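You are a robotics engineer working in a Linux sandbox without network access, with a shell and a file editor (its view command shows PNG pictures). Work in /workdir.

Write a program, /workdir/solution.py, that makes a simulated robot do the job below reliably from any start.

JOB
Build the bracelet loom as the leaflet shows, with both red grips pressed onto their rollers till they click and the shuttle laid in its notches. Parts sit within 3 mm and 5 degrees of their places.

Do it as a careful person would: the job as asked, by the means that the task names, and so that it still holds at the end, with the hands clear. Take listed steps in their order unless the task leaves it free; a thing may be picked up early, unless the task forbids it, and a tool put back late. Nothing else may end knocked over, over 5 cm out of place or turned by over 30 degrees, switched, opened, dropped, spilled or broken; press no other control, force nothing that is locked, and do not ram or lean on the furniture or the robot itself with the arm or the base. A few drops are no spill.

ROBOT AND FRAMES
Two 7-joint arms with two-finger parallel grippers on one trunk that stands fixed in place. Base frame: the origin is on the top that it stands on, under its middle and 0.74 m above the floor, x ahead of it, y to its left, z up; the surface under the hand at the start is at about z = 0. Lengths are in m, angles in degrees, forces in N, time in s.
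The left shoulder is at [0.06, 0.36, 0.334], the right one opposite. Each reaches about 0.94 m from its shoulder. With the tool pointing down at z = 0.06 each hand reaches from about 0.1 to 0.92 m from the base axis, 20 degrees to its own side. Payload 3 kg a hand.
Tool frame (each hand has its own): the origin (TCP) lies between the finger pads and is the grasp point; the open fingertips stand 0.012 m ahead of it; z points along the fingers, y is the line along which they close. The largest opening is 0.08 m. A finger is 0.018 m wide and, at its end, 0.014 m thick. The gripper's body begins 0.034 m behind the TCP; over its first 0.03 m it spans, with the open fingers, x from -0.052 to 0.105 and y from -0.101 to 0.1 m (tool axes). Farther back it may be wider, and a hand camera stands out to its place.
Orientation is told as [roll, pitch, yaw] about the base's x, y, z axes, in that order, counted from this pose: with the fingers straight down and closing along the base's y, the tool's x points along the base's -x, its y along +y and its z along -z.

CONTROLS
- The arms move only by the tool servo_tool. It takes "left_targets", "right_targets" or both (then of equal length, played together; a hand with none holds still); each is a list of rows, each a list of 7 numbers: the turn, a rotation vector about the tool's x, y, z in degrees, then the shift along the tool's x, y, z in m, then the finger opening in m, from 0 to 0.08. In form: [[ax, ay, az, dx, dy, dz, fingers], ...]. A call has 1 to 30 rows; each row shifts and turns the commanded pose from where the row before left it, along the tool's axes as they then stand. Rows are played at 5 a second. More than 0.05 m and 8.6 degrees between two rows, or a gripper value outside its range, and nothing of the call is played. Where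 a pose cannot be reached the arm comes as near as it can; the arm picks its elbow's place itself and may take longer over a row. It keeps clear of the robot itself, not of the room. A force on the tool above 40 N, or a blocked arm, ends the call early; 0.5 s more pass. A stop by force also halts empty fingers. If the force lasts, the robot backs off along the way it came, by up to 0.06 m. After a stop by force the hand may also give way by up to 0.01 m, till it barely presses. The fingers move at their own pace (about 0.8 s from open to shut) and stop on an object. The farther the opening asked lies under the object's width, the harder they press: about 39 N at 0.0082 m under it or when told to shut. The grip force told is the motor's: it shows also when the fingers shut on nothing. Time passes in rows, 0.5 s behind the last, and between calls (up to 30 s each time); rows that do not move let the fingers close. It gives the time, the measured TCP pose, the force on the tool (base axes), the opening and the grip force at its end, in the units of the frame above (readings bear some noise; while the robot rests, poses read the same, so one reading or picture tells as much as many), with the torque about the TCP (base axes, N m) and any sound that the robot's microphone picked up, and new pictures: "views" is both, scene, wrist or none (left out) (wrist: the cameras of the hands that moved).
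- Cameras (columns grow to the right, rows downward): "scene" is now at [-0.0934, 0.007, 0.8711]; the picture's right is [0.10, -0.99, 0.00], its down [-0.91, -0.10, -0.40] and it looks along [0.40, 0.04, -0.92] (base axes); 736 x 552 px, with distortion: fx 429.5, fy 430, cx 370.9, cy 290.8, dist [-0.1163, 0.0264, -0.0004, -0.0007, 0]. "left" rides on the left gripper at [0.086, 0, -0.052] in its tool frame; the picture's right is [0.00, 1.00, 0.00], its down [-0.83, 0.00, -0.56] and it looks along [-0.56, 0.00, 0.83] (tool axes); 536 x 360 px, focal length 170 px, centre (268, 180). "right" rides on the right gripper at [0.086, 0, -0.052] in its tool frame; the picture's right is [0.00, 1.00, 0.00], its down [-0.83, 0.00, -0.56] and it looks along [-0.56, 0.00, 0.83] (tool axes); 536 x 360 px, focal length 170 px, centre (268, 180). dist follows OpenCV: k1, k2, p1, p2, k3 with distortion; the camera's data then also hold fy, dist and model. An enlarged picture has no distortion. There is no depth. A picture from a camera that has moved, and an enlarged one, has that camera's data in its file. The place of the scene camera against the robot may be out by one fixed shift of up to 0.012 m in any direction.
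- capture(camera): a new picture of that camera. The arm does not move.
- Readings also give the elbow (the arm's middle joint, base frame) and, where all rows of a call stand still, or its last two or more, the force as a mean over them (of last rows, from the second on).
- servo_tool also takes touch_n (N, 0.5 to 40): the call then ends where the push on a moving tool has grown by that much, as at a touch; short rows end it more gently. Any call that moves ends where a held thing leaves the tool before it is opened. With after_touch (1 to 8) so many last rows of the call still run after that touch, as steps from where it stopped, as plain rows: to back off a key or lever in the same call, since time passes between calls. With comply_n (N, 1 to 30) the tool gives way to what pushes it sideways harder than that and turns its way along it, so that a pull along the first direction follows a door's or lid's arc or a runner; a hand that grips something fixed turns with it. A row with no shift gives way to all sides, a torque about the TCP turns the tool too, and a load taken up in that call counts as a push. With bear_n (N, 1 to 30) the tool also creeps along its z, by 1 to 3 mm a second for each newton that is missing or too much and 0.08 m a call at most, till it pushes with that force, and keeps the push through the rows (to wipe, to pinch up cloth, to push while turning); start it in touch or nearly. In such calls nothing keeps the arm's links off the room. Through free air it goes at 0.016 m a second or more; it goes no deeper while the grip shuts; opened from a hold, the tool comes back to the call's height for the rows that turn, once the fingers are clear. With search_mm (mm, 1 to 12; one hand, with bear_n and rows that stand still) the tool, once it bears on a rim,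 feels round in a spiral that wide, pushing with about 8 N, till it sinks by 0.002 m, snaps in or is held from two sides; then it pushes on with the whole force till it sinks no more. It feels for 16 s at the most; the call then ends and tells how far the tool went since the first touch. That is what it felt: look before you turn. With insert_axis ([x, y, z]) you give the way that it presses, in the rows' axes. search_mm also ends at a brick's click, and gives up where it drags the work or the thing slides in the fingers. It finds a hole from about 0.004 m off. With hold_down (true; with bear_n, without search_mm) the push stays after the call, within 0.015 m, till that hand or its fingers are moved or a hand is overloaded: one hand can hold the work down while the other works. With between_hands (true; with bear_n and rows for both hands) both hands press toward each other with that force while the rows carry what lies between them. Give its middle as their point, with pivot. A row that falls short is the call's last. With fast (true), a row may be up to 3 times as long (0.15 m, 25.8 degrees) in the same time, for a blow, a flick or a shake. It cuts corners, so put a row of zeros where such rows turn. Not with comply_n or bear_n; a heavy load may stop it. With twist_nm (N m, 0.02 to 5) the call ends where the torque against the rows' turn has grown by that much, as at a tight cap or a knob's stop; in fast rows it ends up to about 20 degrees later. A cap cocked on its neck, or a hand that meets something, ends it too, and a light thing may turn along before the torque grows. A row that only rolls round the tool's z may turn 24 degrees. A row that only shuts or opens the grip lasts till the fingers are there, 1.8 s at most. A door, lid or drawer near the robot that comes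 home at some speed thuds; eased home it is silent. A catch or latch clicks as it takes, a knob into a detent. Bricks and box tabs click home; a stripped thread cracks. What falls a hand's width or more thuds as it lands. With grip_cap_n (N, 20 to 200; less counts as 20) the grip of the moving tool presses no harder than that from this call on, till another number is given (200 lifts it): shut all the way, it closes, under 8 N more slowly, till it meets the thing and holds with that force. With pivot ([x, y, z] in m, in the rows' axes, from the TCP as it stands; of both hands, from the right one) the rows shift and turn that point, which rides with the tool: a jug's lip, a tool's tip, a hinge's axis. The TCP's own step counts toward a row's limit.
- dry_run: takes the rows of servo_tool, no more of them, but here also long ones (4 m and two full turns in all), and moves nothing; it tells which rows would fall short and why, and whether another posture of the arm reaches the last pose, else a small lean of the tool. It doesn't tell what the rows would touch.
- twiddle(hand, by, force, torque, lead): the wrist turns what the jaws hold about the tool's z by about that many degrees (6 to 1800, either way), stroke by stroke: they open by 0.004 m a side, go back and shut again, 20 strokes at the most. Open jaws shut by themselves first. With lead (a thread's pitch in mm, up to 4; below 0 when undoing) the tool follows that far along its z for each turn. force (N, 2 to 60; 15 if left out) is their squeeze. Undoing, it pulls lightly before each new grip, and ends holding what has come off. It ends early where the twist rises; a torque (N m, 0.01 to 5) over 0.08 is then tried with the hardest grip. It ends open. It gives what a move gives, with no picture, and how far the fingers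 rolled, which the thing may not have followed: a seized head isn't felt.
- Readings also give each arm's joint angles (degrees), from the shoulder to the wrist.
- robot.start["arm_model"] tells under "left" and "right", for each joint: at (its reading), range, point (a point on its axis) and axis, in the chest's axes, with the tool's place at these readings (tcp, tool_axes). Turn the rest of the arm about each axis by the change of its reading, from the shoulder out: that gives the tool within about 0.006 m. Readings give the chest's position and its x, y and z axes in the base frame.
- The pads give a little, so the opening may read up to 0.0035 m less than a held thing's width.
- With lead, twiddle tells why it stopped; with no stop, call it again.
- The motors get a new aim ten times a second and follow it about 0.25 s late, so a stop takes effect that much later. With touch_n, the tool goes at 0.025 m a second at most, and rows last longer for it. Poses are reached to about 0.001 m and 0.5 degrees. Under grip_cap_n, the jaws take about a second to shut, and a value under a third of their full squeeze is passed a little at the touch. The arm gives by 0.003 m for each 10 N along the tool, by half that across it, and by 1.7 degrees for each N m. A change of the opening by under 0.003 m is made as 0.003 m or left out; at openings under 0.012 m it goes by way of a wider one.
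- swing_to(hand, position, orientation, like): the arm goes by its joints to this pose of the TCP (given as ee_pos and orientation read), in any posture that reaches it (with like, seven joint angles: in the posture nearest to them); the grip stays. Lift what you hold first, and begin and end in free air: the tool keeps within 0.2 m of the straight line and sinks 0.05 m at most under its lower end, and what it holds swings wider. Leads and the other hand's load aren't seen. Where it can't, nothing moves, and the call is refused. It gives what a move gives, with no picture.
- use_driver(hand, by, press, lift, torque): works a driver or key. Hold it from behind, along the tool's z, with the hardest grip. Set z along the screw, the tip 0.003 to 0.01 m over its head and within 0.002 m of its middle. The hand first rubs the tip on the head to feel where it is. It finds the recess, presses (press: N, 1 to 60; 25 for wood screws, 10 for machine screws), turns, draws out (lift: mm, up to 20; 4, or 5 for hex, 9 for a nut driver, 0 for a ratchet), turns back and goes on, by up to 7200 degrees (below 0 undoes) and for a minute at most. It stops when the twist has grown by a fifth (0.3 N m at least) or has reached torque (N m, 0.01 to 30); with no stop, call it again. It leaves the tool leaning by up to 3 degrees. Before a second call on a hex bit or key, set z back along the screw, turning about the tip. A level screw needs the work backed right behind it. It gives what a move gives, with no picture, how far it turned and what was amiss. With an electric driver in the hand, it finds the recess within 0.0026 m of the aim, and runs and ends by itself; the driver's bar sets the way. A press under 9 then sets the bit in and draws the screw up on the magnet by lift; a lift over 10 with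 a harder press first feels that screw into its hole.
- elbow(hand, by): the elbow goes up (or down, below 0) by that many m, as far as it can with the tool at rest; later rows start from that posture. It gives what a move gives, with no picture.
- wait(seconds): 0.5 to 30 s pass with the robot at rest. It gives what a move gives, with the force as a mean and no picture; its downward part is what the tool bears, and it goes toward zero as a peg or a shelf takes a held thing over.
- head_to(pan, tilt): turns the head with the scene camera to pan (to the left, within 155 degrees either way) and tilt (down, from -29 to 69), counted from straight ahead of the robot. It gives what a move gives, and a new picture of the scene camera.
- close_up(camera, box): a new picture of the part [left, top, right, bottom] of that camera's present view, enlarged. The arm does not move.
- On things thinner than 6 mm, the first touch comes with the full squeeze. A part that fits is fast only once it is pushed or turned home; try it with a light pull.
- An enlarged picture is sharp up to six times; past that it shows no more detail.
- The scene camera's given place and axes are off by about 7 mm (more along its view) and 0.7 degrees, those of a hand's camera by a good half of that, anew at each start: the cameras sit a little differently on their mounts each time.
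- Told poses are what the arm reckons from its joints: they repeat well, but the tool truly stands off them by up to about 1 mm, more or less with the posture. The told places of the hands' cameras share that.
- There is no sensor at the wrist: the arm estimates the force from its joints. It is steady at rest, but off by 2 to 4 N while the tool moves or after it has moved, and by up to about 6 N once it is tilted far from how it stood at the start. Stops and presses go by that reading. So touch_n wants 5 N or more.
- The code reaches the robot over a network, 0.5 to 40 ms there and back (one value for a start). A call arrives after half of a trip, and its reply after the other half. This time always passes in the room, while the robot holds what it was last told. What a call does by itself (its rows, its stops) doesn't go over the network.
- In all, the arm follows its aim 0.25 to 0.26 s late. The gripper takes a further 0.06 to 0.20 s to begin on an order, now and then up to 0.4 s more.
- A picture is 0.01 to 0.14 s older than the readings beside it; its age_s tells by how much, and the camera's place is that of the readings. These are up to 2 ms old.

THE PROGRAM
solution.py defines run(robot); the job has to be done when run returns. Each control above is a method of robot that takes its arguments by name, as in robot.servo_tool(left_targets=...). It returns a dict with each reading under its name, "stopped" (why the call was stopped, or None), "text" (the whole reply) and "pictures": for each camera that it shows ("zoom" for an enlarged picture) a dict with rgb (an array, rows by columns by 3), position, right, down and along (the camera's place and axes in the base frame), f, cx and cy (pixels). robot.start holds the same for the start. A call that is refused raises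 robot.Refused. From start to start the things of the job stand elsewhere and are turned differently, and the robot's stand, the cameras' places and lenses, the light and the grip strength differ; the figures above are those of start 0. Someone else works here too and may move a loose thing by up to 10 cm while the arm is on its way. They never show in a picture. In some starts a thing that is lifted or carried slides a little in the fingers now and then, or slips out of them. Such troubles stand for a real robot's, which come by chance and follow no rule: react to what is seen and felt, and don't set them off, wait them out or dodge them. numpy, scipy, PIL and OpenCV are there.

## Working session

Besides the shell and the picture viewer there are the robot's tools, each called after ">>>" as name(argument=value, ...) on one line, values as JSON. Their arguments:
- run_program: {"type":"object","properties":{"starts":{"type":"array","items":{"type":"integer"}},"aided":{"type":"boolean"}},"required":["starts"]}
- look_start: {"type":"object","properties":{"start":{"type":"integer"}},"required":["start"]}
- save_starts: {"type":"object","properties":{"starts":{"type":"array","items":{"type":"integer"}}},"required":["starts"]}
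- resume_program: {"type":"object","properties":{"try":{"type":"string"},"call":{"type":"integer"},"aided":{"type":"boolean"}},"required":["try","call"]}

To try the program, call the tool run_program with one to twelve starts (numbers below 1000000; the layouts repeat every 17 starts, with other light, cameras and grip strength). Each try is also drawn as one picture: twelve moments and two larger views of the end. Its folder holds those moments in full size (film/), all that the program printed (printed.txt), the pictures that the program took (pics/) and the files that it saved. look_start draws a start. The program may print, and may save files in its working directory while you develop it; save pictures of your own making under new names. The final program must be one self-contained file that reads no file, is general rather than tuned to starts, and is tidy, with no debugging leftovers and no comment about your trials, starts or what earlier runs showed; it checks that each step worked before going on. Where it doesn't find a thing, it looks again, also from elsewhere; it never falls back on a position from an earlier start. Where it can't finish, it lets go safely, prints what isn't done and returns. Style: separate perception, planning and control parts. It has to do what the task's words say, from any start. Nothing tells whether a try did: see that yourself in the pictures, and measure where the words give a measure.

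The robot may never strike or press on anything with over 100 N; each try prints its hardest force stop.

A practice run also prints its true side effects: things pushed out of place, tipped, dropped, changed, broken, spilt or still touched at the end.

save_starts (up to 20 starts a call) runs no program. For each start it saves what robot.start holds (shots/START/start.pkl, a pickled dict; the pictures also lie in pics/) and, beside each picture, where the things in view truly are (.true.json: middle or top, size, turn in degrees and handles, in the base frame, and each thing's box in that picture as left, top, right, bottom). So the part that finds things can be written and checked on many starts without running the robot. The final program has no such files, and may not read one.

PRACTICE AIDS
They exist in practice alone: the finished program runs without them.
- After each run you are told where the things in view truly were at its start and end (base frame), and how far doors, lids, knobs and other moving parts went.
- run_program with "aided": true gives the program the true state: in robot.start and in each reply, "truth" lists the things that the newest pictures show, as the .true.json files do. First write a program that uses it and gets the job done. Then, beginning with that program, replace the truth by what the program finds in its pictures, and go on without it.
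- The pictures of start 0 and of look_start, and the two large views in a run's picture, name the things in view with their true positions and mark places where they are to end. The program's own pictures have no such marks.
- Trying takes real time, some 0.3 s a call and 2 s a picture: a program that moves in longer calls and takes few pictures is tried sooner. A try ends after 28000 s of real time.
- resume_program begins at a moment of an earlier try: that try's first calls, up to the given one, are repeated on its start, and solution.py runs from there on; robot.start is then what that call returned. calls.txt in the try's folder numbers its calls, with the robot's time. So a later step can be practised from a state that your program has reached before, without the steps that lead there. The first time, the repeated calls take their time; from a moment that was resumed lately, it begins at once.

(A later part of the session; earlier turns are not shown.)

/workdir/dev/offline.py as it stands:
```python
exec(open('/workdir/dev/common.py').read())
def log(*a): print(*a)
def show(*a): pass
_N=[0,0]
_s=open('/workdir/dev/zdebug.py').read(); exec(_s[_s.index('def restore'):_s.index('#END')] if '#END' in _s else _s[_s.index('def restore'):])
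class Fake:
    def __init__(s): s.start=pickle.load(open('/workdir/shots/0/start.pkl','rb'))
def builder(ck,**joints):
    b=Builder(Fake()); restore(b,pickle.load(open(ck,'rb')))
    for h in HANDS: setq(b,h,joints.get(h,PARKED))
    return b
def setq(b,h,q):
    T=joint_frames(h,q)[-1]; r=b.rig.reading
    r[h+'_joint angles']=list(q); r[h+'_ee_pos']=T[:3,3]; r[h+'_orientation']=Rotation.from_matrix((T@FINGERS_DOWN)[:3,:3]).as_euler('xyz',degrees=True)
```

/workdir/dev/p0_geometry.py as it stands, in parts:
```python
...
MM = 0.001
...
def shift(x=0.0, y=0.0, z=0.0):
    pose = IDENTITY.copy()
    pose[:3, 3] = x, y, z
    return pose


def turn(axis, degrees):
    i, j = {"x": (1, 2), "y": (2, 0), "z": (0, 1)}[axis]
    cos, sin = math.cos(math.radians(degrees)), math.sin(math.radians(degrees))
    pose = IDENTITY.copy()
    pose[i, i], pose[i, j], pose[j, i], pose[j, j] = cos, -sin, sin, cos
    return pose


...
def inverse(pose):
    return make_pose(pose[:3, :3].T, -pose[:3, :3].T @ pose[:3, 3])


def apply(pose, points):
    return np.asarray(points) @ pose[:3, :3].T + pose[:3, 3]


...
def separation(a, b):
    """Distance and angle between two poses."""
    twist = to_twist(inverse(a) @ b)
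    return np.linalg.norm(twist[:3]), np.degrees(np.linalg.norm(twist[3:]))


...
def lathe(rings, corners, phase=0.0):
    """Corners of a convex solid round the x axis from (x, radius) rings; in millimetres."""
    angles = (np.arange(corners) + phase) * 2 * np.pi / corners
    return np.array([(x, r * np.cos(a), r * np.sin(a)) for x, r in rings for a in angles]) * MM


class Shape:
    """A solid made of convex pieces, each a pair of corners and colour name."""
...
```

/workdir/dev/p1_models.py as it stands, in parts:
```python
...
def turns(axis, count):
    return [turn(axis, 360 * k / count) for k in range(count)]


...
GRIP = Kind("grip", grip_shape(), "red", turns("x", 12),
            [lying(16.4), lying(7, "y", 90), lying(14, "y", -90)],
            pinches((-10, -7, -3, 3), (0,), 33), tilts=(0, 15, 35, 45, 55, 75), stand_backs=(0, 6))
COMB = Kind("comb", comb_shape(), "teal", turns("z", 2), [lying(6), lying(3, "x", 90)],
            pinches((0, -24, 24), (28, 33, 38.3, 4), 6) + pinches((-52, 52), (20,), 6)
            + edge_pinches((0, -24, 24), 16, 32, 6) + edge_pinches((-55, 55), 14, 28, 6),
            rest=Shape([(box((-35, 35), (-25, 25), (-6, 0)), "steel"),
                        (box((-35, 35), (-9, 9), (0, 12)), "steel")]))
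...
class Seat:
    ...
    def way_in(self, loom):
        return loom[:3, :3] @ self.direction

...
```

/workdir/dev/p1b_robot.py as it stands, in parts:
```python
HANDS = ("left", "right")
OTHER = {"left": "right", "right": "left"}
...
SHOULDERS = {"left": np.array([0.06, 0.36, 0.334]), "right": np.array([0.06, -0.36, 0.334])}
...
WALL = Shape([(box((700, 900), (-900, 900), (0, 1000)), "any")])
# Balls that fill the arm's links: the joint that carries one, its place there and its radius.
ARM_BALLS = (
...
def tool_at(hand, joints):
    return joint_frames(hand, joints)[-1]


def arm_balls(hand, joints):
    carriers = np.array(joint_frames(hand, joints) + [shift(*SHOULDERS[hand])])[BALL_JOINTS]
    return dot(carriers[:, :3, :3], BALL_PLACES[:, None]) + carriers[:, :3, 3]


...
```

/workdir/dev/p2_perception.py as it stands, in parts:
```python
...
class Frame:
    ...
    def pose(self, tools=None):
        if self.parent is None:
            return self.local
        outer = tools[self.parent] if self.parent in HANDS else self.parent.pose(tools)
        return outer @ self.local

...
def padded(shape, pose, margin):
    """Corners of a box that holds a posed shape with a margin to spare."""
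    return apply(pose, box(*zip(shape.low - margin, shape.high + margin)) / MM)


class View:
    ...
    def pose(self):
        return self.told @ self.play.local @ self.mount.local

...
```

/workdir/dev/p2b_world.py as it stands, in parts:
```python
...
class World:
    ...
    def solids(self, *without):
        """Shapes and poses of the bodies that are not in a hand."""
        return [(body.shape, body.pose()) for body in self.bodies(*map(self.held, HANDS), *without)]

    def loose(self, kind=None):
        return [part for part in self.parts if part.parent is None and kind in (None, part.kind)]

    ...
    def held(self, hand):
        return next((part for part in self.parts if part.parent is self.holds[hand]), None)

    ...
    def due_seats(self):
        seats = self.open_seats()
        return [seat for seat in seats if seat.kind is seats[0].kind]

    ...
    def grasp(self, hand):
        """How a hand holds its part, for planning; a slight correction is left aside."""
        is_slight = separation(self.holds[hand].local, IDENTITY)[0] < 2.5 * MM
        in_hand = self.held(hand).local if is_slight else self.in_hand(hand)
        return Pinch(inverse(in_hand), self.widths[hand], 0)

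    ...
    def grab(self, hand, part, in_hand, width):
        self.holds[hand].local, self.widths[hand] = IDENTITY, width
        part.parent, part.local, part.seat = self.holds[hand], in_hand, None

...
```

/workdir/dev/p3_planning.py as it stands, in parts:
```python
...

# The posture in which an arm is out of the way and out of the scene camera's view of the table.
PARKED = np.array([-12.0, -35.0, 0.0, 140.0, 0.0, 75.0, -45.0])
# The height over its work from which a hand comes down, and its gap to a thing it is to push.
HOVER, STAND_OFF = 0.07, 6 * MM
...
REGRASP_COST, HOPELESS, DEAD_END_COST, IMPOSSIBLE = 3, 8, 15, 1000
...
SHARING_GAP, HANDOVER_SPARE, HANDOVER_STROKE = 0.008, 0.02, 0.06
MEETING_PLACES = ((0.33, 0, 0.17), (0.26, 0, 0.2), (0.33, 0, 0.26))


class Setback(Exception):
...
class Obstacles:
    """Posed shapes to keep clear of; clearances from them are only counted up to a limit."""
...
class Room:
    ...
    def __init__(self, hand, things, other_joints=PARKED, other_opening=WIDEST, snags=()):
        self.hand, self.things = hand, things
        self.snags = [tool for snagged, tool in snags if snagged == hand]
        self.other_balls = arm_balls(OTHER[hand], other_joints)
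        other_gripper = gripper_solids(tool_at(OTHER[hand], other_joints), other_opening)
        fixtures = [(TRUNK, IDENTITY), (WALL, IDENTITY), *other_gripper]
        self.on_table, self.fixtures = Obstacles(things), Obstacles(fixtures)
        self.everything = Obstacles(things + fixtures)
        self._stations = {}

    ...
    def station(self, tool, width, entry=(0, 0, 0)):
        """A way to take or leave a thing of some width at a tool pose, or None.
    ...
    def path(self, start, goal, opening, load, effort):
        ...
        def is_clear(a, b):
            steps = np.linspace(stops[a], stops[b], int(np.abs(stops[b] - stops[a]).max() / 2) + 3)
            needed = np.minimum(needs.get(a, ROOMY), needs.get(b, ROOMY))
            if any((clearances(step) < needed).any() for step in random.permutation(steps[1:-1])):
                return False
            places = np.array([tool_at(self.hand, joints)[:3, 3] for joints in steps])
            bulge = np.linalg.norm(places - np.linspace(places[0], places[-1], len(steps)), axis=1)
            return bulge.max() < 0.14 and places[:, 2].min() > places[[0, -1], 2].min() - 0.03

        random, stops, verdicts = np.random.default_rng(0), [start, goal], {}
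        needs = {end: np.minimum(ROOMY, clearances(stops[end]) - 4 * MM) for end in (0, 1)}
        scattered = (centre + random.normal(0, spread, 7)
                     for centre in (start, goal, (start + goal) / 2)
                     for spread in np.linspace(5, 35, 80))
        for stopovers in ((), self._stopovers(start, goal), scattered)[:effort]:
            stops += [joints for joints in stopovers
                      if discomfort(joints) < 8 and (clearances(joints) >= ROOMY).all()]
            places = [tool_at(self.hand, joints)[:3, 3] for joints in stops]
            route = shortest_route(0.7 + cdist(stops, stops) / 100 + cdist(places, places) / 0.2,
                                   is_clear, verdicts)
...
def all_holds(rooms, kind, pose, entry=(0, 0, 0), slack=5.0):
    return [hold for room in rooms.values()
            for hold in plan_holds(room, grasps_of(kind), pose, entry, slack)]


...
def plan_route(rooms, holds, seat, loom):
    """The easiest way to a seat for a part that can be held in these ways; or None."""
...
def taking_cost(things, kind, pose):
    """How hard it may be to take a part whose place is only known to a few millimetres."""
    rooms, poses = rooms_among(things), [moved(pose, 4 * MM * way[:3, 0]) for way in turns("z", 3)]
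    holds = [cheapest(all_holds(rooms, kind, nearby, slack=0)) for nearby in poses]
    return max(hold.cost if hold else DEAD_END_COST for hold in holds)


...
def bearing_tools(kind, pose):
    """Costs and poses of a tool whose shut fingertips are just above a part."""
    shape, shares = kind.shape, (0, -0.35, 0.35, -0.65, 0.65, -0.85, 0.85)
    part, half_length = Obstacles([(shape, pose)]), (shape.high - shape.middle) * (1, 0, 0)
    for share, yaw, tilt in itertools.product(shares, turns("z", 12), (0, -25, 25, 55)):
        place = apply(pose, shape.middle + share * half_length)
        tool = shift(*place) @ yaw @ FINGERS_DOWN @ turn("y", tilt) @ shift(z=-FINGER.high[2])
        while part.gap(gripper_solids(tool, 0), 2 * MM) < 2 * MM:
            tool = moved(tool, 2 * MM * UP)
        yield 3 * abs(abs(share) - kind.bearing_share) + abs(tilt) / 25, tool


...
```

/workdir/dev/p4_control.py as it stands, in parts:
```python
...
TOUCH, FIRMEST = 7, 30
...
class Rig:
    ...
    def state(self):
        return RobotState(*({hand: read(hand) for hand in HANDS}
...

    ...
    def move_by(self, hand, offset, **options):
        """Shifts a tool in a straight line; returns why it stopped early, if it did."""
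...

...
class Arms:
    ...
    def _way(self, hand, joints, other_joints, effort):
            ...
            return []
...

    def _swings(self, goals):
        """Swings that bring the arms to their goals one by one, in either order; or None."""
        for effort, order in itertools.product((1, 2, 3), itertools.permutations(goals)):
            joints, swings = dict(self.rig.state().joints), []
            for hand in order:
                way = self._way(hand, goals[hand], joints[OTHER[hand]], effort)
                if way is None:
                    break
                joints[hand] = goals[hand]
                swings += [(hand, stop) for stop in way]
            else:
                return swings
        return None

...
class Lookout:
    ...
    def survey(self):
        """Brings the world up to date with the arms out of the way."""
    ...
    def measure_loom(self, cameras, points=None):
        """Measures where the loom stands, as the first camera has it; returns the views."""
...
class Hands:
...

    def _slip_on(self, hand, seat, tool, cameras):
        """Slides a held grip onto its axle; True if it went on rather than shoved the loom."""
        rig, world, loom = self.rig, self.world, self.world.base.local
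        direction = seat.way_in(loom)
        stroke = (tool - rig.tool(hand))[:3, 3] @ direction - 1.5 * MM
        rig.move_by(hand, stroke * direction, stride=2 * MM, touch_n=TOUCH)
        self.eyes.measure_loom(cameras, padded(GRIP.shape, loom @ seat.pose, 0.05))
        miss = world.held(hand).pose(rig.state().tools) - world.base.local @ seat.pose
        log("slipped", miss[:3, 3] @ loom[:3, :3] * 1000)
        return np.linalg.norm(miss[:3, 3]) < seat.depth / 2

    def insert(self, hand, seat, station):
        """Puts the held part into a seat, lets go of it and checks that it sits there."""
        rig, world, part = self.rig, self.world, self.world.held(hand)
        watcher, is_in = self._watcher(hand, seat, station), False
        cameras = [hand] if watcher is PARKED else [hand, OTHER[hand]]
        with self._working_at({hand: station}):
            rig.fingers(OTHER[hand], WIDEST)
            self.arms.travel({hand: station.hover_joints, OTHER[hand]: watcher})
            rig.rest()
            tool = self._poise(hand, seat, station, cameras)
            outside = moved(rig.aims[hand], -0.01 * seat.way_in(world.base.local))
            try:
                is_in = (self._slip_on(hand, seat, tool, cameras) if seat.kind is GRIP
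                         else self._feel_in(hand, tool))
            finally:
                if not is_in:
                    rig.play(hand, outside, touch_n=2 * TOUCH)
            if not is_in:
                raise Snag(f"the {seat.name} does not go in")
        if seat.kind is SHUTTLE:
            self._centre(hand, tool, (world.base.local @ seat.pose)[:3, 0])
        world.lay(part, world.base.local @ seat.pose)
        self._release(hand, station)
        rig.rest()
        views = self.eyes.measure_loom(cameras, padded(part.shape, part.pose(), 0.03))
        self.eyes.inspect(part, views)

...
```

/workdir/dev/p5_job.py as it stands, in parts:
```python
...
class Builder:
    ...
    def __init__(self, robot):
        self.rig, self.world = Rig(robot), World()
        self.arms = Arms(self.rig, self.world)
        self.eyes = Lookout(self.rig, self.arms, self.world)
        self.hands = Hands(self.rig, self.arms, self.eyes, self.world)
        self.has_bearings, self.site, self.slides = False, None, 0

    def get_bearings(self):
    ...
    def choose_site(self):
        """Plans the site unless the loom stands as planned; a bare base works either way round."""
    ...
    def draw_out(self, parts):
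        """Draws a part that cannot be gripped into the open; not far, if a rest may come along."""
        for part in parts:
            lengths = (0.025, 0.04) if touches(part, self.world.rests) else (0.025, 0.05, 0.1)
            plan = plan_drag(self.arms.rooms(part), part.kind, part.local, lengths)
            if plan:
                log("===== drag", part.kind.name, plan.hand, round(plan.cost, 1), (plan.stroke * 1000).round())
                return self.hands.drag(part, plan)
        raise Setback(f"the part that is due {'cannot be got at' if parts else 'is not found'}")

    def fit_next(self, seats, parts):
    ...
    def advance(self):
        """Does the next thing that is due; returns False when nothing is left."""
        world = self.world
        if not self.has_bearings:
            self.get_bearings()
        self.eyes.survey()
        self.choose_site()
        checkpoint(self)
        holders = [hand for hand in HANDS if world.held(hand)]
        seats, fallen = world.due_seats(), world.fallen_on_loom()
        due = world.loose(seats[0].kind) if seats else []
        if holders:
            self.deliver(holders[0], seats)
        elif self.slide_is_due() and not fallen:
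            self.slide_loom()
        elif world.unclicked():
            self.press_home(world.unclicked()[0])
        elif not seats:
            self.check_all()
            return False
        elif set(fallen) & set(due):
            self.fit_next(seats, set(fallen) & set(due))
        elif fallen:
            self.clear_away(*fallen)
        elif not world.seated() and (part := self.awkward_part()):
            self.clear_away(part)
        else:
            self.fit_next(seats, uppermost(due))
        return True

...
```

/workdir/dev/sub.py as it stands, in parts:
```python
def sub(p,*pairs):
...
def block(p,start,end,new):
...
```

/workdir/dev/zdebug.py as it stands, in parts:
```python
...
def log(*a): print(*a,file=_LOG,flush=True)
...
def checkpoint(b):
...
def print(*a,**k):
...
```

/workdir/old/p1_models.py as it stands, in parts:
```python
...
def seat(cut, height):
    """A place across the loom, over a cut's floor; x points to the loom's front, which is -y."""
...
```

```bash
cd /workdir && cp -r dev old/dev_042 && cat > /tmp/e.py <<'E'
exec(open('dev/sub.py').read())
sub('p1b','''# Balls that fill''','''# The controller keeps either gripper out of a berth round each arm's stand.
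BERTH = Shape([(apply(turn("y", -90), lathe([(0, 96), (300, 96)], 24)), "any")])
BERTHS = [(BERTH, shift(*shoulder[:2])) for shoulder in SHOULDERS.values()]
# Balls that fill''')
sub('p3','''# The posture in which an arm is out of the way and out of the scene camera's view of the table.
PARKED = np.array([-12.0, -35.0, 0.0, 140.0, 0.0, 75.0, -45.0])
''','''# The posture in which an arm is out of the way and out of the scene camera's view of the table,
# and a higher one in which it lets the other arm pass underneath.
PARKED = np.array([-12.0, -35.0, 0.0, 140.0, 0.0, 75.0, -45.0])
RAISED = np.array([-12.0, -35.0, 0.0, 100.0, 0.0, 115.0, -45.0])
''','''MEETING_PLACES = ((0.33, 0, 0.17), (0.26, 0, 0.2), (0.33, 0, 0.26))
''','''MEETING_PLACES = ((0.33, 0, 0.17), (0.26, 0, 0.2), (0.33, 0, 0.26))
RANDOM = np.random.default_rng(0)
''','''Obstacles(things), Obstacles(fixtures)''','''Obstacles(things), Obstacles(fixtures + BERTHS)''',
'in random.permutation','in RANDOM.permutation',
'''random, stops, verdicts = np.random.default_rng(0), [start, goal], {}''','''stops, verdicts = [start, goal], {}''',
'centre + random.normal','centre + RANDOM.normal',
'''turns("z", 12), (0, -25, 25, 55)):''','''turns("z", 24), (0, -25, 25, 55, 63)):''')
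sub('p4','''        """Swings that bring the arms to their goals one by one, in either order; or None."""
        for effort, order in itertools.product((1, 2, 3), itertools.permutations(goals)):
            joints, swings = dict(self.rig.state().joints), []
            for hand in order:
                way = self._way(hand, goals[hand], joints[OTHER[hand]], effort)
                if way is None:
                    break
                joints[hand] = goals[hand]
''','''        """Swings that bring the arms to their goals one by one; or None.

        Either arm may go first, and the other one may be raised to let it pass.
        """
        orders = list(itertools.permutations(goals.items()))
        orders += [((second[0], RAISED), first, second) for first, second in orders]
        for effort, order in itertools.product((1, 2, 3), orders):
            joints, swings = dict(self.rig.state().joints), []
            for hand, goal in order:
                way = self._way(hand, goal, joints[OTHER[hand]], effort)
                if way is None:
                    break
                joints[hand] = goal
''')
block('p4','    def _slip_on(','    def insert(','''    def _slip_on(self, hand, seat, cameras):
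        """Slides a held grip onto its axle; True if it went on rather than shoved the loom."""
        rig, world = self.rig, self.world
        direction = seat.way_in(world.base.local)
        around = padded(GRIP.shape, world.base.local @ seat.pose, 0.05)

        def left():
            return (world.base.local @ seat.pose - world.held(hand).pose(rig.state().tools))[:3, 3]

        for force in (TOUCH, 1.5 * TOUCH):
            stroke = left() @ direction - 1.5 * MM
            rig.move_by(hand, stroke * direction, stride=2 * MM, touch_n=force)
            self.eyes.measure_loom(cameras, around)
            log("slipped", -left() @ world.base.local[:3, :3] * 1000)
            if not seat.depth / 2 < np.linalg.norm(left()) < seat.depth - 2.5 * MM:
                break
        return np.linalg.norm(left()) < seat.depth / 2

''')
sub('p4','''self._slip_on(hand, seat, tool, cameras)''','''self._slip_on(hand, seat, cameras)''')
sub('p5','''        for part in parts:
            others = [other for other in self.world.loose() if other is not part]
            others.sort(key=lambda other: separation(other.local, part.local)[0])
            for group in (others[:1], others[1:2], others[:2]):
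                things = self.world.solids(part, *group)
                if taking_cost(things, part.kind, part.local) < DEAD_END_COST:
                    yield from group
''','''        def is_blocked(part, *without):
            things = self.world.solids(part, *without)
            return taking_cost(things, part.kind, part.local) >= DEAD_END_COST

        for part in filter(is_blocked, parts):
            others = [other for other in self.world.loose() if other is not part]
            others.sort(key=lambda other: separation(other.local, part.local)[0])
            for group in (others[:1], others[1:2], others[:2]):
                if not is_blocked(part, *group):
                    yield from group
''','''        self.eyes.survey()
        self.choose_site()
        checkpoint(self)
        holders = [hand for hand in HANDS if world.held(hand)]
''','''        holders = [hand for hand in HANDS if world.held(hand)]
        # A held part gets a second try before it is carried up and away for a look round.
        self.is_second_try = bool(holders) and not self.is_second_try
        if not self.is_second_try:
            self.eyes.survey()
            self.choose_site()
        checkpoint(self)
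''','''        self.has_bearings, self.site, self.slides = False, None, 0
''','''        self.has_bearings, self.is_second_try = False, False
        self.site, self.slides = None, 0
''')
E
python /tmp/e.py; cat dev/sub.py dev/common.py; cat dev/t_walk.py; grep -n "def _slip_on" -A22 dev/p4*.py | tail -6
```

```text
def sub(p,*pairs):
    import glob
    p,=glob.glob('/workdir/dev/'+p+'*.py'); s=open(p).read()
    for a,b in zip(pairs[::2],pairs[1::2]):
        assert s.count(a)==1,(p,a,s.count(a))
        s=s.replace(a,b)
    open(p,'w').write(s)
def block(p,start,end,new):
    import glob
    p,=glob.glob('/workdir/dev/'+p+'*.py'); s=open(p).read()
    assert s.count(start)==1,(start,s.count(start))
    i=s.index(start); j=s.index(end,i+1) if end else len(s)
    open(p,'w').write(s[:i]+new+s[j:])
import pickle,json,time,sys,glob,os
for f in sorted(glob.glob('/workdir/dev/p[0-9]*.py')): exec(compile(open(f).read(),f,'exec'))
from PIL import Image
np.set_printoptions(suppress=True,linewidth=200,precision=3)
def tw(T): t=to_twist(T); return np.r_[t[:3]*1000,np.degrees(t[3:])].round(2)
def overlay(view,bodies,others=(),s=2,reach=0.001):
    im=cv2.resize(view.image.clip(0,255).astype('u1'),None,fx=s,fy=s,interpolation=cv2.INTER_CUBIC)
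    for e in visible_edges([view],bodies,others):
        e.scan(reach); o,sc=e.match(np.zeros(len(e.points)))
        for p,c,r in zip(e.pixels,sc,e.rim):
            cv2.circle(im,tuple((((p+.5)*s-.5)*4).round().astype(int).tolist()),3,((0,255,0) if r else (0,255,255)) if c>.25 else (255,0,0) if r else (255,128,0),-1,cv2.LINE_AA,2)
    return im
def grid(ims,cols,out='/tmp/a.png'):
    h=max(i.shape[0] for i in ims); w=max(i.shape[1] for i in ims); rows=-(-len(ims)//cols)
    W=np.zeros((h*rows,w*cols,3),'u1')
    for k,i in enumerate(ims): W[k//cols*h:k//cols*h+i.shape[0],k%cols*w:k%cols*w+i.shape[1]]=i
    Image.fromarray(W).save(out)
def state_of(st):
    return RobotState({h:np.array(st[h+'_joint angles']) for h in HANDS},{h:make_pose(Rotation.from_euler('xyz',st[h+'_orientation'],degrees=True).as_matrix(),st[h+'_ee_pos'])@FINGERS_DOWN for h in HANDS},{h:st[h+'_finger_gap'] for h in HANDS})
def truth_of(s):
    T={}
    for c in ['scene','left','right']:
        for t in json.load(open(f'/workdir/shots/{s}/pics/000_{c}.true.json'))['things']: T[(t['name'],tuple(t['centre']))]=t
    return list(T.values())
def load_views(run):
    out={}
    with open(run+'/views.pkl','rb') as f:
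        while True:
            try: i,p,cam,m,cast,st=pickle.load(f)
            except EOFError: break
            out[i]=(p,cam,m,cast,st)
    return out
def mkview(rec,mounts=None):
    p,cam,m,cast,st=rec; p=dict(p,rgb=cv2.imdecode(p['rgb'],1))
    v=View(p,cam,mounts[cam] if mounts else Frame(m),cast,RobotState(**st)); v.camera=cam; return v
exec(open('dev/common.py').read())
D=[d for f in sorted(glob.glob('runs/012_*/walk.pkl')) for d in pickle.load(open(f,'rb'))]
for q4,r in((160,0),(164,999),(168,999)): D.append((PARKED,np.array([-50.5,39.4,100.2,q4,-64.4,44,-175.]),PARKED,r))
D.append((PARKED,np.array([-51.3,40.5,96.5,162.4,-65.4,45.4,-180.]),PARKED,0))
D.append((PARKED,np.array([-12,-20,0,171,0,50,-45.]),PARKED,0)); D.append((PARKED,np.array([-12,0,0,120,0,-20,-45.]),PARKED,100))
rows=[]
for q0,q,ql,r in D:
    room=Room('right',[],ql); fr=joint_frames('right',q); B=arm_balls('right',fr); R=BALL_RADII[:,None]+BALL_RADII
    own=np.linalg.norm(B[:,None]-B,axis=-1)-R; oth=(np.linalg.norm(B[:,None]-room.other_balls,axis=-1)-R).min()
    tr=min(room._ball_gap(TRUNK,np.eye(4),B[8:],BALL_RADII[8:]),gap(hand_solids(fr[-1]),[(TRUNK,np.eye(4))]))
    hand=min(room._ball_gap(s,p,B[:8],BALL_RADII[:8]) for s,p in hand_solids(fr[-1]))
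    o=own[15:,:8]; ij=np.unravel_index(o.argmin(),o.shape)
    rows.append([r,room.arm_gap(q,.08)*1e3,o.min()*1e3,ij[0]+15,ij[1],own[13:15,:6].min()*1e3,hand*1e3,oth*1e3,tr*1e3,*q])
A=np.array(rows); bad=A[:,0]>15
np.set_printoptions(precision=0,threshold=1e5)
print('r gap own i j fore hand other trunk q'); b=A[bad]; print(b[np.argsort(-b[:,1])][:48].round().astype(int))
for lo in range(-5,35,5): m=(A[:,1]>=lo)&(A[:,1]<lo+5); print(lo,m.sum(),bad[m].sum())
for c in (2,5,6,7,8): print(c,np.sort(A[~bad,c])[:25].round())
print('q6',np.sort(A[~bad,14])[:25].round())
655-
656-    def insert(self, hand, seat, station):
657-        """Puts the held part into a seat, lets go of it and checks that it sits there."""
658-        rig, world, part = self.rig, self.world, self.world.held(hand)
659-        watcher, is_in = self._watcher(hand, seat, station), False
660-        cameras = [hand] if watcher is PARKED else [hand, OTHER[hand]]
```

```bash
cd /workdir && head -c 2500 dev/t_plan.py; ls runs/042_start114/ck* runs/042_start111/ck* | tr '\n' ' '; cat > /tmp/t2.py <<'E'
exec(open('/workdir/dev/offline.py').read())
print(tool_at('left',RAISED).round(3), arm_balls('left',RAISED).max(axis=0))
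b=builder('runs/042_start114/ck531.pkl'); w=b.world
part=w.loose(COMB)[0]; seat=w.due_seats()[0]
rooms=b.arms.rooms(part); t=time.time(); holds=all_holds(rooms,COMB,part.local); r=plan_route(rooms,holds,seat,w.base.local); print(r.cost,r.first.hand,time.time()-t)
h=r.first; setq(b,h.hand,h.station.hover_joints); w.grab(h.hand,part,inverse(h.grasp.pose),h.grasp.width); b.rig.reading['left_finger_gap']=.005
for goals in ({'left':PARKED,'right':PARKED},{'left':r.place.hover_joints,'right':PARKED}):
    t=time.time(); s=b.arms._swings(goals); print(time.time()-t); [print(h,tool_at(h,q)[:3,3]) for h,q in s]
E
python /tmp/t2.py
```

```text
exec(open('dev/common.py').read())
def layout(s):
    parts=[]; fixed=[]
    for t in truth_of(s):
        n=t['name'].split()[-1]; T=shift(*t['centre'][:2])@turn('z',t['yaw'])
        if n=='base': base=T
        elif n=='leaflet': fixed.append((LEAFLET.shape,T@shift(y=-.0965)))
        elif n!='rest':
            k={k.name:k for k in(SIDE,ROLLER,GRIP,COMB,HEDDLE,SHUTTLE)}[n]
            if k is ROLLER: T=T@turn('z',-90)@shift(x=-.0075)
            parts.append([k,T@k.lies[0]])
            if k.rest: fixed.append((k.rest,parts[-1][1]))
    return base,parts,fixed
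if __name__=='__main__':
  for s in map(int,sys.argv[1:]):
    base,parts,fixed=layout(s); t0=time.time()
    sites=list(plan_sites(fixed+[(k.shape,T) for k,T in parts if k in(COMB,HEDDLE)],[(k.shape,T) for k,T in parts if not k.rest],base))
    print(s,f"{time.time()-t0:.0f}s",[(round(float(x.cost),1),tw(inverse(x.start)@x.end)[[0,1,5]].round().tolist()) for x in sites])
    for site in sites:
        base,parts,fixed=layout(s); L=site.end; out=[]; t0=time.time(); done=[]
        for se in SEATS:
                k=se.kind; p=next((p for p in parts if p[0] is k and id(p) not in done),None)
                if p is None: continue
                done.append(id(p))
                things=fixed+[(BASE.shape,L)]+[(q[0].shape,q[1]) for q in parts if q is not p]
                rooms=rooms_among(things)
                tr=plan_route(rooms,all_holds(rooms,k,p[1]),se,L)
                o=k.name[:2]+(f":{tr.first.hand[0]}{tr.cost:.1f}" if tr else ':XXX')
                if tr and lean(tr.first.station.tool)>1: o+=f"/{lean(tr.first.station.tool):.0f}"
                if tr: o+='S'*(tr.stage is not None)+'H'*bool(tr.handover)
                out.append(o); p[1]=L@se.pose
        print('  ',f"{heading(-L[:3,1]):.0f} {time.time()-t0:.0f}s",' '.join(out[2:]),flush=True)
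runs/042_start111/ck106.pkl runs/042_start111/ck145.pkl runs/042_start111/ck160.pkl runs/042_start111/ck199.pkl runs/042_start111/ck243.pkl runs/042_start111/ck285.pkl runs/042_start111/ck318.pkl runs/042_start111/ck344.pkl runs/042_start111/ck354.pkl runs/042_start111/ck365.pkl runs/042_start111/ck375.pkl runs/042_start111/ck417.pkl runs/042_start111/ck450.pkl runs/042_start111/ck503.pkl runs/042_start111/ck560.pkl runs/042_start111/ck617.pkl runs/042_start111/ck64.pkl runs/042_start111/ck670.pkl runs/042_start111/ck727.pkl runs/042_start114/ck101.pkl runs/042_start114/ck142.pkl runs/042_start114/ck181.pkl runs/042_start114/ck200.pkl runs/042_start114/ck215.pkl runs/042_start114/ck230.pkl runs/042_start114/ck273.pkl runs/042_start114/ck300.pkl runs/042_start114/ck343.pkl runs/042_start114/ck385.pkl runs/042_start114/ck415.pkl runs/042_start114/ck458.pkl runs/042_start114/ck490.pkl runs/042_start114/ck531.pkl runs/042_start114/ck74.pkl [[-0.839  0.545  0.     0.341]
 [ 0.545  0.839  0.     0.42 ]
 [-0.     0.    -1.     0.67 ]
 [ 0.     0.     0.     1.   ]] [0.377 0.474 0.917]
6.9853935272414445 left 0.4395627975463867
0.7996203899383545
right [ 0.341 -0.42   0.67 ]
left [0.398 0.22  0.394]
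left [0.419 0.436 0.413]
0.7217509746551514
right [ 0.341 -0.42   0.67 ]
left [ 0.288 -0.209  0.255]
left [ 0.169 -0.117  0.166]
```

```bash
cd /workdir; ls; ls dev; wc -l dev/p*.py; cat mk.sh; cat final.py
```

```text
brief.sh
ctx.sh
dev
emb.py
final.py
last.sh
mk.sh
mont.py
old
pics
runs
sheet.sh
shots
solution.py
start0
ck.py
common.py
e1.py
e10.py
e11.py
e2.py
e3.py
e4.py
e5.py
e6.py
e7.py
e8.py
e9.py
lib0.py
lint.py
long.py
offline.py
p0_geometry.py
p1_models.py
p1b_robot.py
p2_perception.py
p2b_world.py
p3_planning.py
p4_control.py
p5_job.py
replay.py
sub.py
t_awk.py
t_berth.py
t_bias.py
t_bias2.py
t_bias3.py
t_cal.py
t_cal2.py
t_cal3.py
t_cases.py
t_col2.py
t_colour.py
t_dark.py
t_guard.py
t_hunt.py
t_id.py
t_leaf.py
t_map.py
t_plan.py
t_rect.py
t_scene.py
t_search.py
t_shut.py
t_var.py
t_var2.py
t_walk.py
t_why.py
zdebug.py
zdrop.py
zfoot.py
zhead.py
zmix.py
zplates.py
zroll.py
   189 dev/p0_geometry.py
   214 dev/p1_models.py
   105 dev/p1b_robot.py
   494 dev/p2_perception.py
   270 dev/p2b_world.py
   730 dev/p3_planning.py
   747 dev/p4_control.py
   279 dev/p5_job.py
  3028 total
#!/bin/bash
# mk.sh [extra files]: dev build
cd /workdir; cat $(python -c "import glob;print(' '.join(sorted(glob.glob('dev/p[0-9]*.py'))))") "$@" > solution.py; python -c "import ast;ast.parse(open('solution.py').read())"; wc -l solution.py
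import glob,re,ast
src=''.join(open(p).read() for p in sorted(glob.glob('/workdir/dev/p[0-9]*.py')))
out=[l for l in src.split('\n') if not re.match(r'\s*(if views: )?(log|show|checkpoint)\(',l)]
s='\n'.join(out); ast.parse(s); open('/workdir/solution.py','w').write(s)
print(len(out),'lines; >110:',sum(len(l)>110 for l in out),'>100:',sum(len(l)>100 for l in out))
```

```bash
cd /workdir; cat dev/p5_job.py; cat dev/offline.py
```

```text
# ======================================================================================
# The job
# ======================================================================================

# How many steps in a row may bring the loom no further, and how often it may be slid.
PATIENCE, MOST_SLIDES = 12, 4
# How far the loom may stand from where it is planned to stand.
ASTRAY = 0.015


class Builder:
    """Works through the leaflet, always doing what is due by what it last saw."""

    def __init__(self, robot):
        self.rig, self.world = Rig(robot), World()
        self.arms = Arms(self.rig, self.world)
        self.eyes = Lookout(self.rig, self.arms, self.world)
        self.hands = Hands(self.rig, self.arms, self.eyes, self.world)
        self.has_bearings, self.is_second_try = False, False
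        self.site, self.slides = None, 0

    def get_bearings(self):
        """Finds the base, trues the cameras and finds the parts."""
        if not self.world.base:
            for hand in HANDS:
                self.arms.rise(hand, 0.36)
            self.arms.park()
            self.eyes.calibrate()
        self.eyes.anchor_scene_camera()
        self.eyes.take_stock()
        self.has_bearings = True

    def cramped_seats(self):
        """The seats that need the most room, those of rollers and grips, unless they are done."""
        done = [part.seat for part in self.world.seated() if not part.awaits_click()]
        return [seat for seat in seats_of(ROLLER) + seats_of(GRIP) if seat not in done]

    def best_site(self, start):
        """Where to slide the loom from a pose, with the cost of bringing the grips there."""
        world = self.world
        small = [part for part in world.loose() if not part.kind.rest]
        things = world.solids(world.base, *world.seated(), *small, *world.loose(SIDE))
        small_solids = [(part.shape, part.local) for part in small]
        site = plan_site(things, small_solids, start, self.cramped_seats())
        for grip, seat in zip(world.loose(GRIP), seats_of(GRIP)):
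            rooms = rooms_among(things + loom_solids(site.end, seats_before(seat)))
            route = plan_route(rooms, all_holds(rooms, GRIP, grip.local), seat, site.end)
            site.cost += (route.cost if route else DEAD_END_COST) / 2
        log("site", round(site.cost, 1), tw(inverse(site.start) @ site.end))
        return site

    def choose_site(self):
        """Plans the site unless the loom stands as planned; a bare base works either way round."""
        base, site = self.world.base, self.site
        planned = (site.start, site.end) if site else ()
        if all(displacement(BASE.shape, base.local, pose) > 2 * ASTRAY for pose in planned):
            twins = [IDENTITY] if self.world.seated() else BASE.twins
            self.site = cheapest(self.best_site(base.local @ twin) for twin in twins)
            base.local = self.site.start

    def set_aside(self, rooms, kind, holds):
        """A route to a free spot from which a part is easily brought to its seat later on."""
        seat, site = seats_of(kind)[0], self.site.end
        loom = loom_solids(site, seats_before(seat))
        onward = all_holds(rooms_among(loom), kind, site @ seat.pose, seat.entry(site))
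        return plan_staging(rooms, kind, holds, onward, loom)

    def deliver(self, hand, seats):
        """Brings the part in a hand a step nearer to one of the seats, or else sets it aside."""
        world, rooms, kind = self.world, self.arms.rooms(), self.world.held(hand).kind
        holds = [Hold(hand, world.grasp(hand), None, 0)] if self.eyes.measure_hold(hand) else []
        route = cheapest(plan_route(rooms, holds, seat, world.base.local)
                         for seat in seats if seat.kind is kind)
        route = route or self.set_aside(rooms, kind, holds)
        log("deliver", kind.name, hand, route and (round(float(route.cost), 1), "lean", round(lean(route.place.tool)) if route.place else None, "stage" * (route.stage is not None)))
        if not route:
            self.hands.let_go(hand)
        elif route.handover:
            self.hands.hand_over(hand, route.handover)
        elif route.stage is not None:
            self.hands.put_down(hand, route.place, route.stage)
        else:
            self.hands.insert(hand, route.seat, route.place)

    def draw_out(self, parts):
        """Draws a part that cannot be gripped into the open; not far, if a rest may come along."""
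        for part in parts:
            lengths = (0.025, 0.04) if touches(part, self.world.rests) else (0.025, 0.05, 0.1)
            plan = plan_drag(self.arms.rooms(part), part.kind, part.local, lengths)
            if plan:
                log("===== drag", part.kind.name, plan.hand, round(plan.cost, 1), (plan.stroke * 1000).round())
                return self.hands.drag(part, plan)
        raise Setback(f"the part that is due {'cannot be got at' if parts else 'is not found'}")

    def fit_next(self, seats, parts):
        """Takes the part that suits one of the seats best, bearing in mind what is then left."""
        world, kind, routes = self.world, seats[0].kind, {}
        for part in parts:
            rooms = self.arms.rooms(part)
            holds = all_holds(rooms, kind, part.local)
            for seat in seats:
                routes[part, seat] = plan_route(rooms, holds, seat, world.base.local)

        def cost_with_rest(pair):
            rest = [route.cost if route else 2 * DEAD_END_COST
                    for other, route in routes.items() if not set(other) & set(pair)]
            return routes[pair].cost + 0.9 * min(rest, default=0)

        if not any(routes.values()):
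            return self.clear_away(*parts)
        part, seat = min((pair for pair in routes if routes[pair]), key=cost_with_rest)
        hold = routes[part, seat].first
        log("=====", seat.name, hold.hand, round(routes[part, seat].cost, 1), "lean", round(lean(hold.station.tool)))
        self.hands.take(part, hold)
        self.deliver(hold.hand, [seat])

    def awkward_part(self):
        """A small part that would be hard to get at once the loom has grown beside it, or None."""
        world = self.world
        for part in (part for part in world.loose() if not part.kind.rest):
            seats = seats_of(part.kind)
            used = [other for seat in seats_before(seats[0]) for other in world.loose(seat.kind)]
            loom = loom_solids(self.site.end, seats_before(seats[-1]))
            now = taking_cost(world.solids(part), part.kind, part.local)
            later = taking_cost(world.solids(part, world.base, *used) + loom, part.kind, part.local)
            log("awkward", part.kind.name, round(now, 1), round(later, 1))
            if later > now + REGRASP_COST:
                return part
        return None

    def blockers(self, parts):
        """The loose neighbours without which one of some parts could be gripped, nearest first."""
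        def is_blocked(part, *without):
            things = self.world.solids(part, *without)
            return taking_cost(things, part.kind, part.local) >= DEAD_END_COST

        for part in filter(is_blocked, parts):
            others = [other for other in self.world.loose() if other is not part]
            others.sort(key=lambda other: separation(other.local, part.local)[0])
            for group in (others[:1], others[1:2], others[:2]):
                if not is_blocked(part, *group):
                    yield from group

    def clear_away(self, *parts):
        """Brings one of some parts out to a free spot; failing that, what is in its way."""
        for part in itertools.chain(parts, self.blockers(parts)):
            rooms = self.arms.rooms(part)
            holds = all_holds(rooms, part.kind, part.local)
            if holds:
                route = self.set_aside(rooms, part.kind, holds)
                hold = route.first if route else cheapest(holds)
                log("===== clear", part.kind.name, hold.hand, bool(route))
                self.hands.take(part, hold)
                return self.deliver(hold.hand, [])
        self.draw_out(parts)

    def slide_is_due(self):
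        """True if the loom is off its site, has both sides to be taken by, and needs the room."""
        off_site = displacement(BASE.shape, self.world.base.local, self.site.end) > ASTRAY
        has_sides = len(self.world.seated(SIDE)) == 2
        return off_site and has_sides and any(self.cramped_seats()) and self.slides < MOST_SLIDES

    def slide_loom(self):
        """Slides the loom to its site, or first clears a part out of its way."""
        world, end, options = self.world, self.site.end, []
        for part in world.loose():
            if not part.kind.rest and in_the_way([(part.shape, part.local)], world.base.local, end):
                return self.clear_away(part)
        rooms = self.arms.rooms(world.base, *world.seated())
        for side in world.seated(SIDE):
            route = plan_carry(rooms, SIDE, all_holds(rooms, SIDE, side.pose()), end @ side.local)
            options += [(route, side)] if route else []
        log("===== slide")
        self.slides += 1
        if options:
            route, side = min(options, key=lambda option: option[0].cost)
            self.hands.slide_loom(side, route, end)

    def press_home(self, grip):
        seat = self.world.base.local @ grip.seat.pose
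        plan = plan_squeeze(self.arms.rooms(), grip.pose(), seat)
        if not plan:
            self.site = None
            raise Setback(f"the hands cannot get at the {grip.seat.name}")
        log("===== squeeze", grip.seat.name, round(plan.cost, 1))
        self.hands.squeeze(grip, plan)

    def check_all(self):
        """Looks the finished loom over from several sides."""
        world = self.world
        around = padded(BASE.shape, moved(world.base.local, 0.04 * UP), 0.04)
        views = self.eyes.views_of(around, (0, 0))
        self.arms.park()
        for part in world.seated():
            self.eyes.inspect(part, views)

    def advance(self):
        """Does the next thing that is due; returns False when nothing is left."""
        world = self.world
        if not self.has_bearings:
            self.get_bearings()
        holders = [hand for hand in HANDS if world.held(hand)]
        # A held part gets a second try before it is carried up and away for a look round.
        self.is_second_try = bool(holders) and not self.is_second_try
        if not self.is_second_try:
            self.eyes.survey()
            self.choose_site()
        checkpoint(self)
        seats, fallen = world.due_seats(), world.fallen_on_loom()
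        due = world.loose(seats[0].kind) if seats else []
        if holders:
            self.deliver(holders[0], seats)
        elif self.slide_is_due() and not fallen:
            self.slide_loom()
        elif world.unclicked():
            self.press_home(world.unclicked()[0])
        elif not seats:
            self.check_all()
            return False
        elif set(fallen) & set(due):
            self.fit_next(seats, set(fallen) & set(due))
        elif fallen:
            self.clear_away(*fallen)
        elif not world.seated() and (part := self.awkward_part()):
            self.clear_away(part)
        else:
            self.fit_next(seats, uppermost(due))
        return True

    def recover(self):
        """Gets the hands clear after a setback; without the base, also looks from elsewhere."""
        rig, world = self.rig, self.world
        rig.rest()
        for hand in HANDS:
            if self.hands.is_empty(hand):
                if world.held(hand):
                    world.forget(world.held(hand))
            elif not world.held(hand) and rig.finger_aims[hand] == 0:
                rig.fingers(hand, min(WIDEST, rig.opening(hand) + 0.012))
            self.arms.rise(hand, 0.16, touch_n=2 * TOUCH)
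        if not world.base:
            self.eyes.turn_head()

    def give_up(self):
        """Puts down what the hands hold, parks the arms and tells what is not done."""
        world = self.world
        for hand in filter(world.held, HANDS):
            with contextlib.suppress(Setback):
                self.hands.let_go(hand)
        with contextlib.suppress(Setback):
            self.arms.park()
        undone = [f"the {seat.name} is not fitted" for seat in world.open_seats()]
        undone += [f"the {grip.seat.name} has not clicked" for grip in world.unclicked()]
        print("Not done:", "; ".join(undone) or "the finished loom could not be checked")

    def build(self):
        """Goes on until the loom is built or many steps in a row have brought it no further."""
        furthest, patience = 0, PATIENCE
        while patience:
            try:
                if not self.advance():
                    print("The loom is built.")
                    return
            except Exception as setback:  # Whatever has gone wrong, the hands must get clear.
                print(f"Setback: {setback}")
                log("SETBACK", setback, "" if isinstance(setback, Setback) else _tb.format_exc())
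                with contextlib.suppress(Setback):
                    self.recover()
            done = sum(1 + part.clicked for part in self.world.seated())
            patience -= 1
            if done > furthest:
                furthest, patience, self.world.snags = done, PATIENCE, []
        self.give_up()


def run(robot):
    Builder(robot).build()
exec(open('/workdir/dev/common.py').read())
def log(*a): print(*a)
def show(*a): pass
_N=[0,0]
_s=open('/workdir/dev/zdebug.py').read(); exec(_s[_s.index('def restore'):_s.index('#END')] if '#END' in _s else _s[_s.index('def restore'):])
class Fake:
    def __init__(s): s.start=pickle.load(open('/workdir/shots/0/start.pkl','rb'))
def builder(ck,**joints):
    b=Builder(Fake()); restore(b,pickle.load(open(ck,'rb')))
    for h in HANDS: setq(b,h,joints.get(h,PARKED))
    return b
def setq(b,h,q):
    T=joint_frames(h,q)[-1]; r=b.rig.reading
    r[h+'_joint angles']=list(q); r[h+'_ee_pos']=T[:3,3]; r[h+'_orientation']=Rotation.from_matrix((T@FINGERS_DOWN)[:3,:3]).as_euler('xyz',degrees=True)
```

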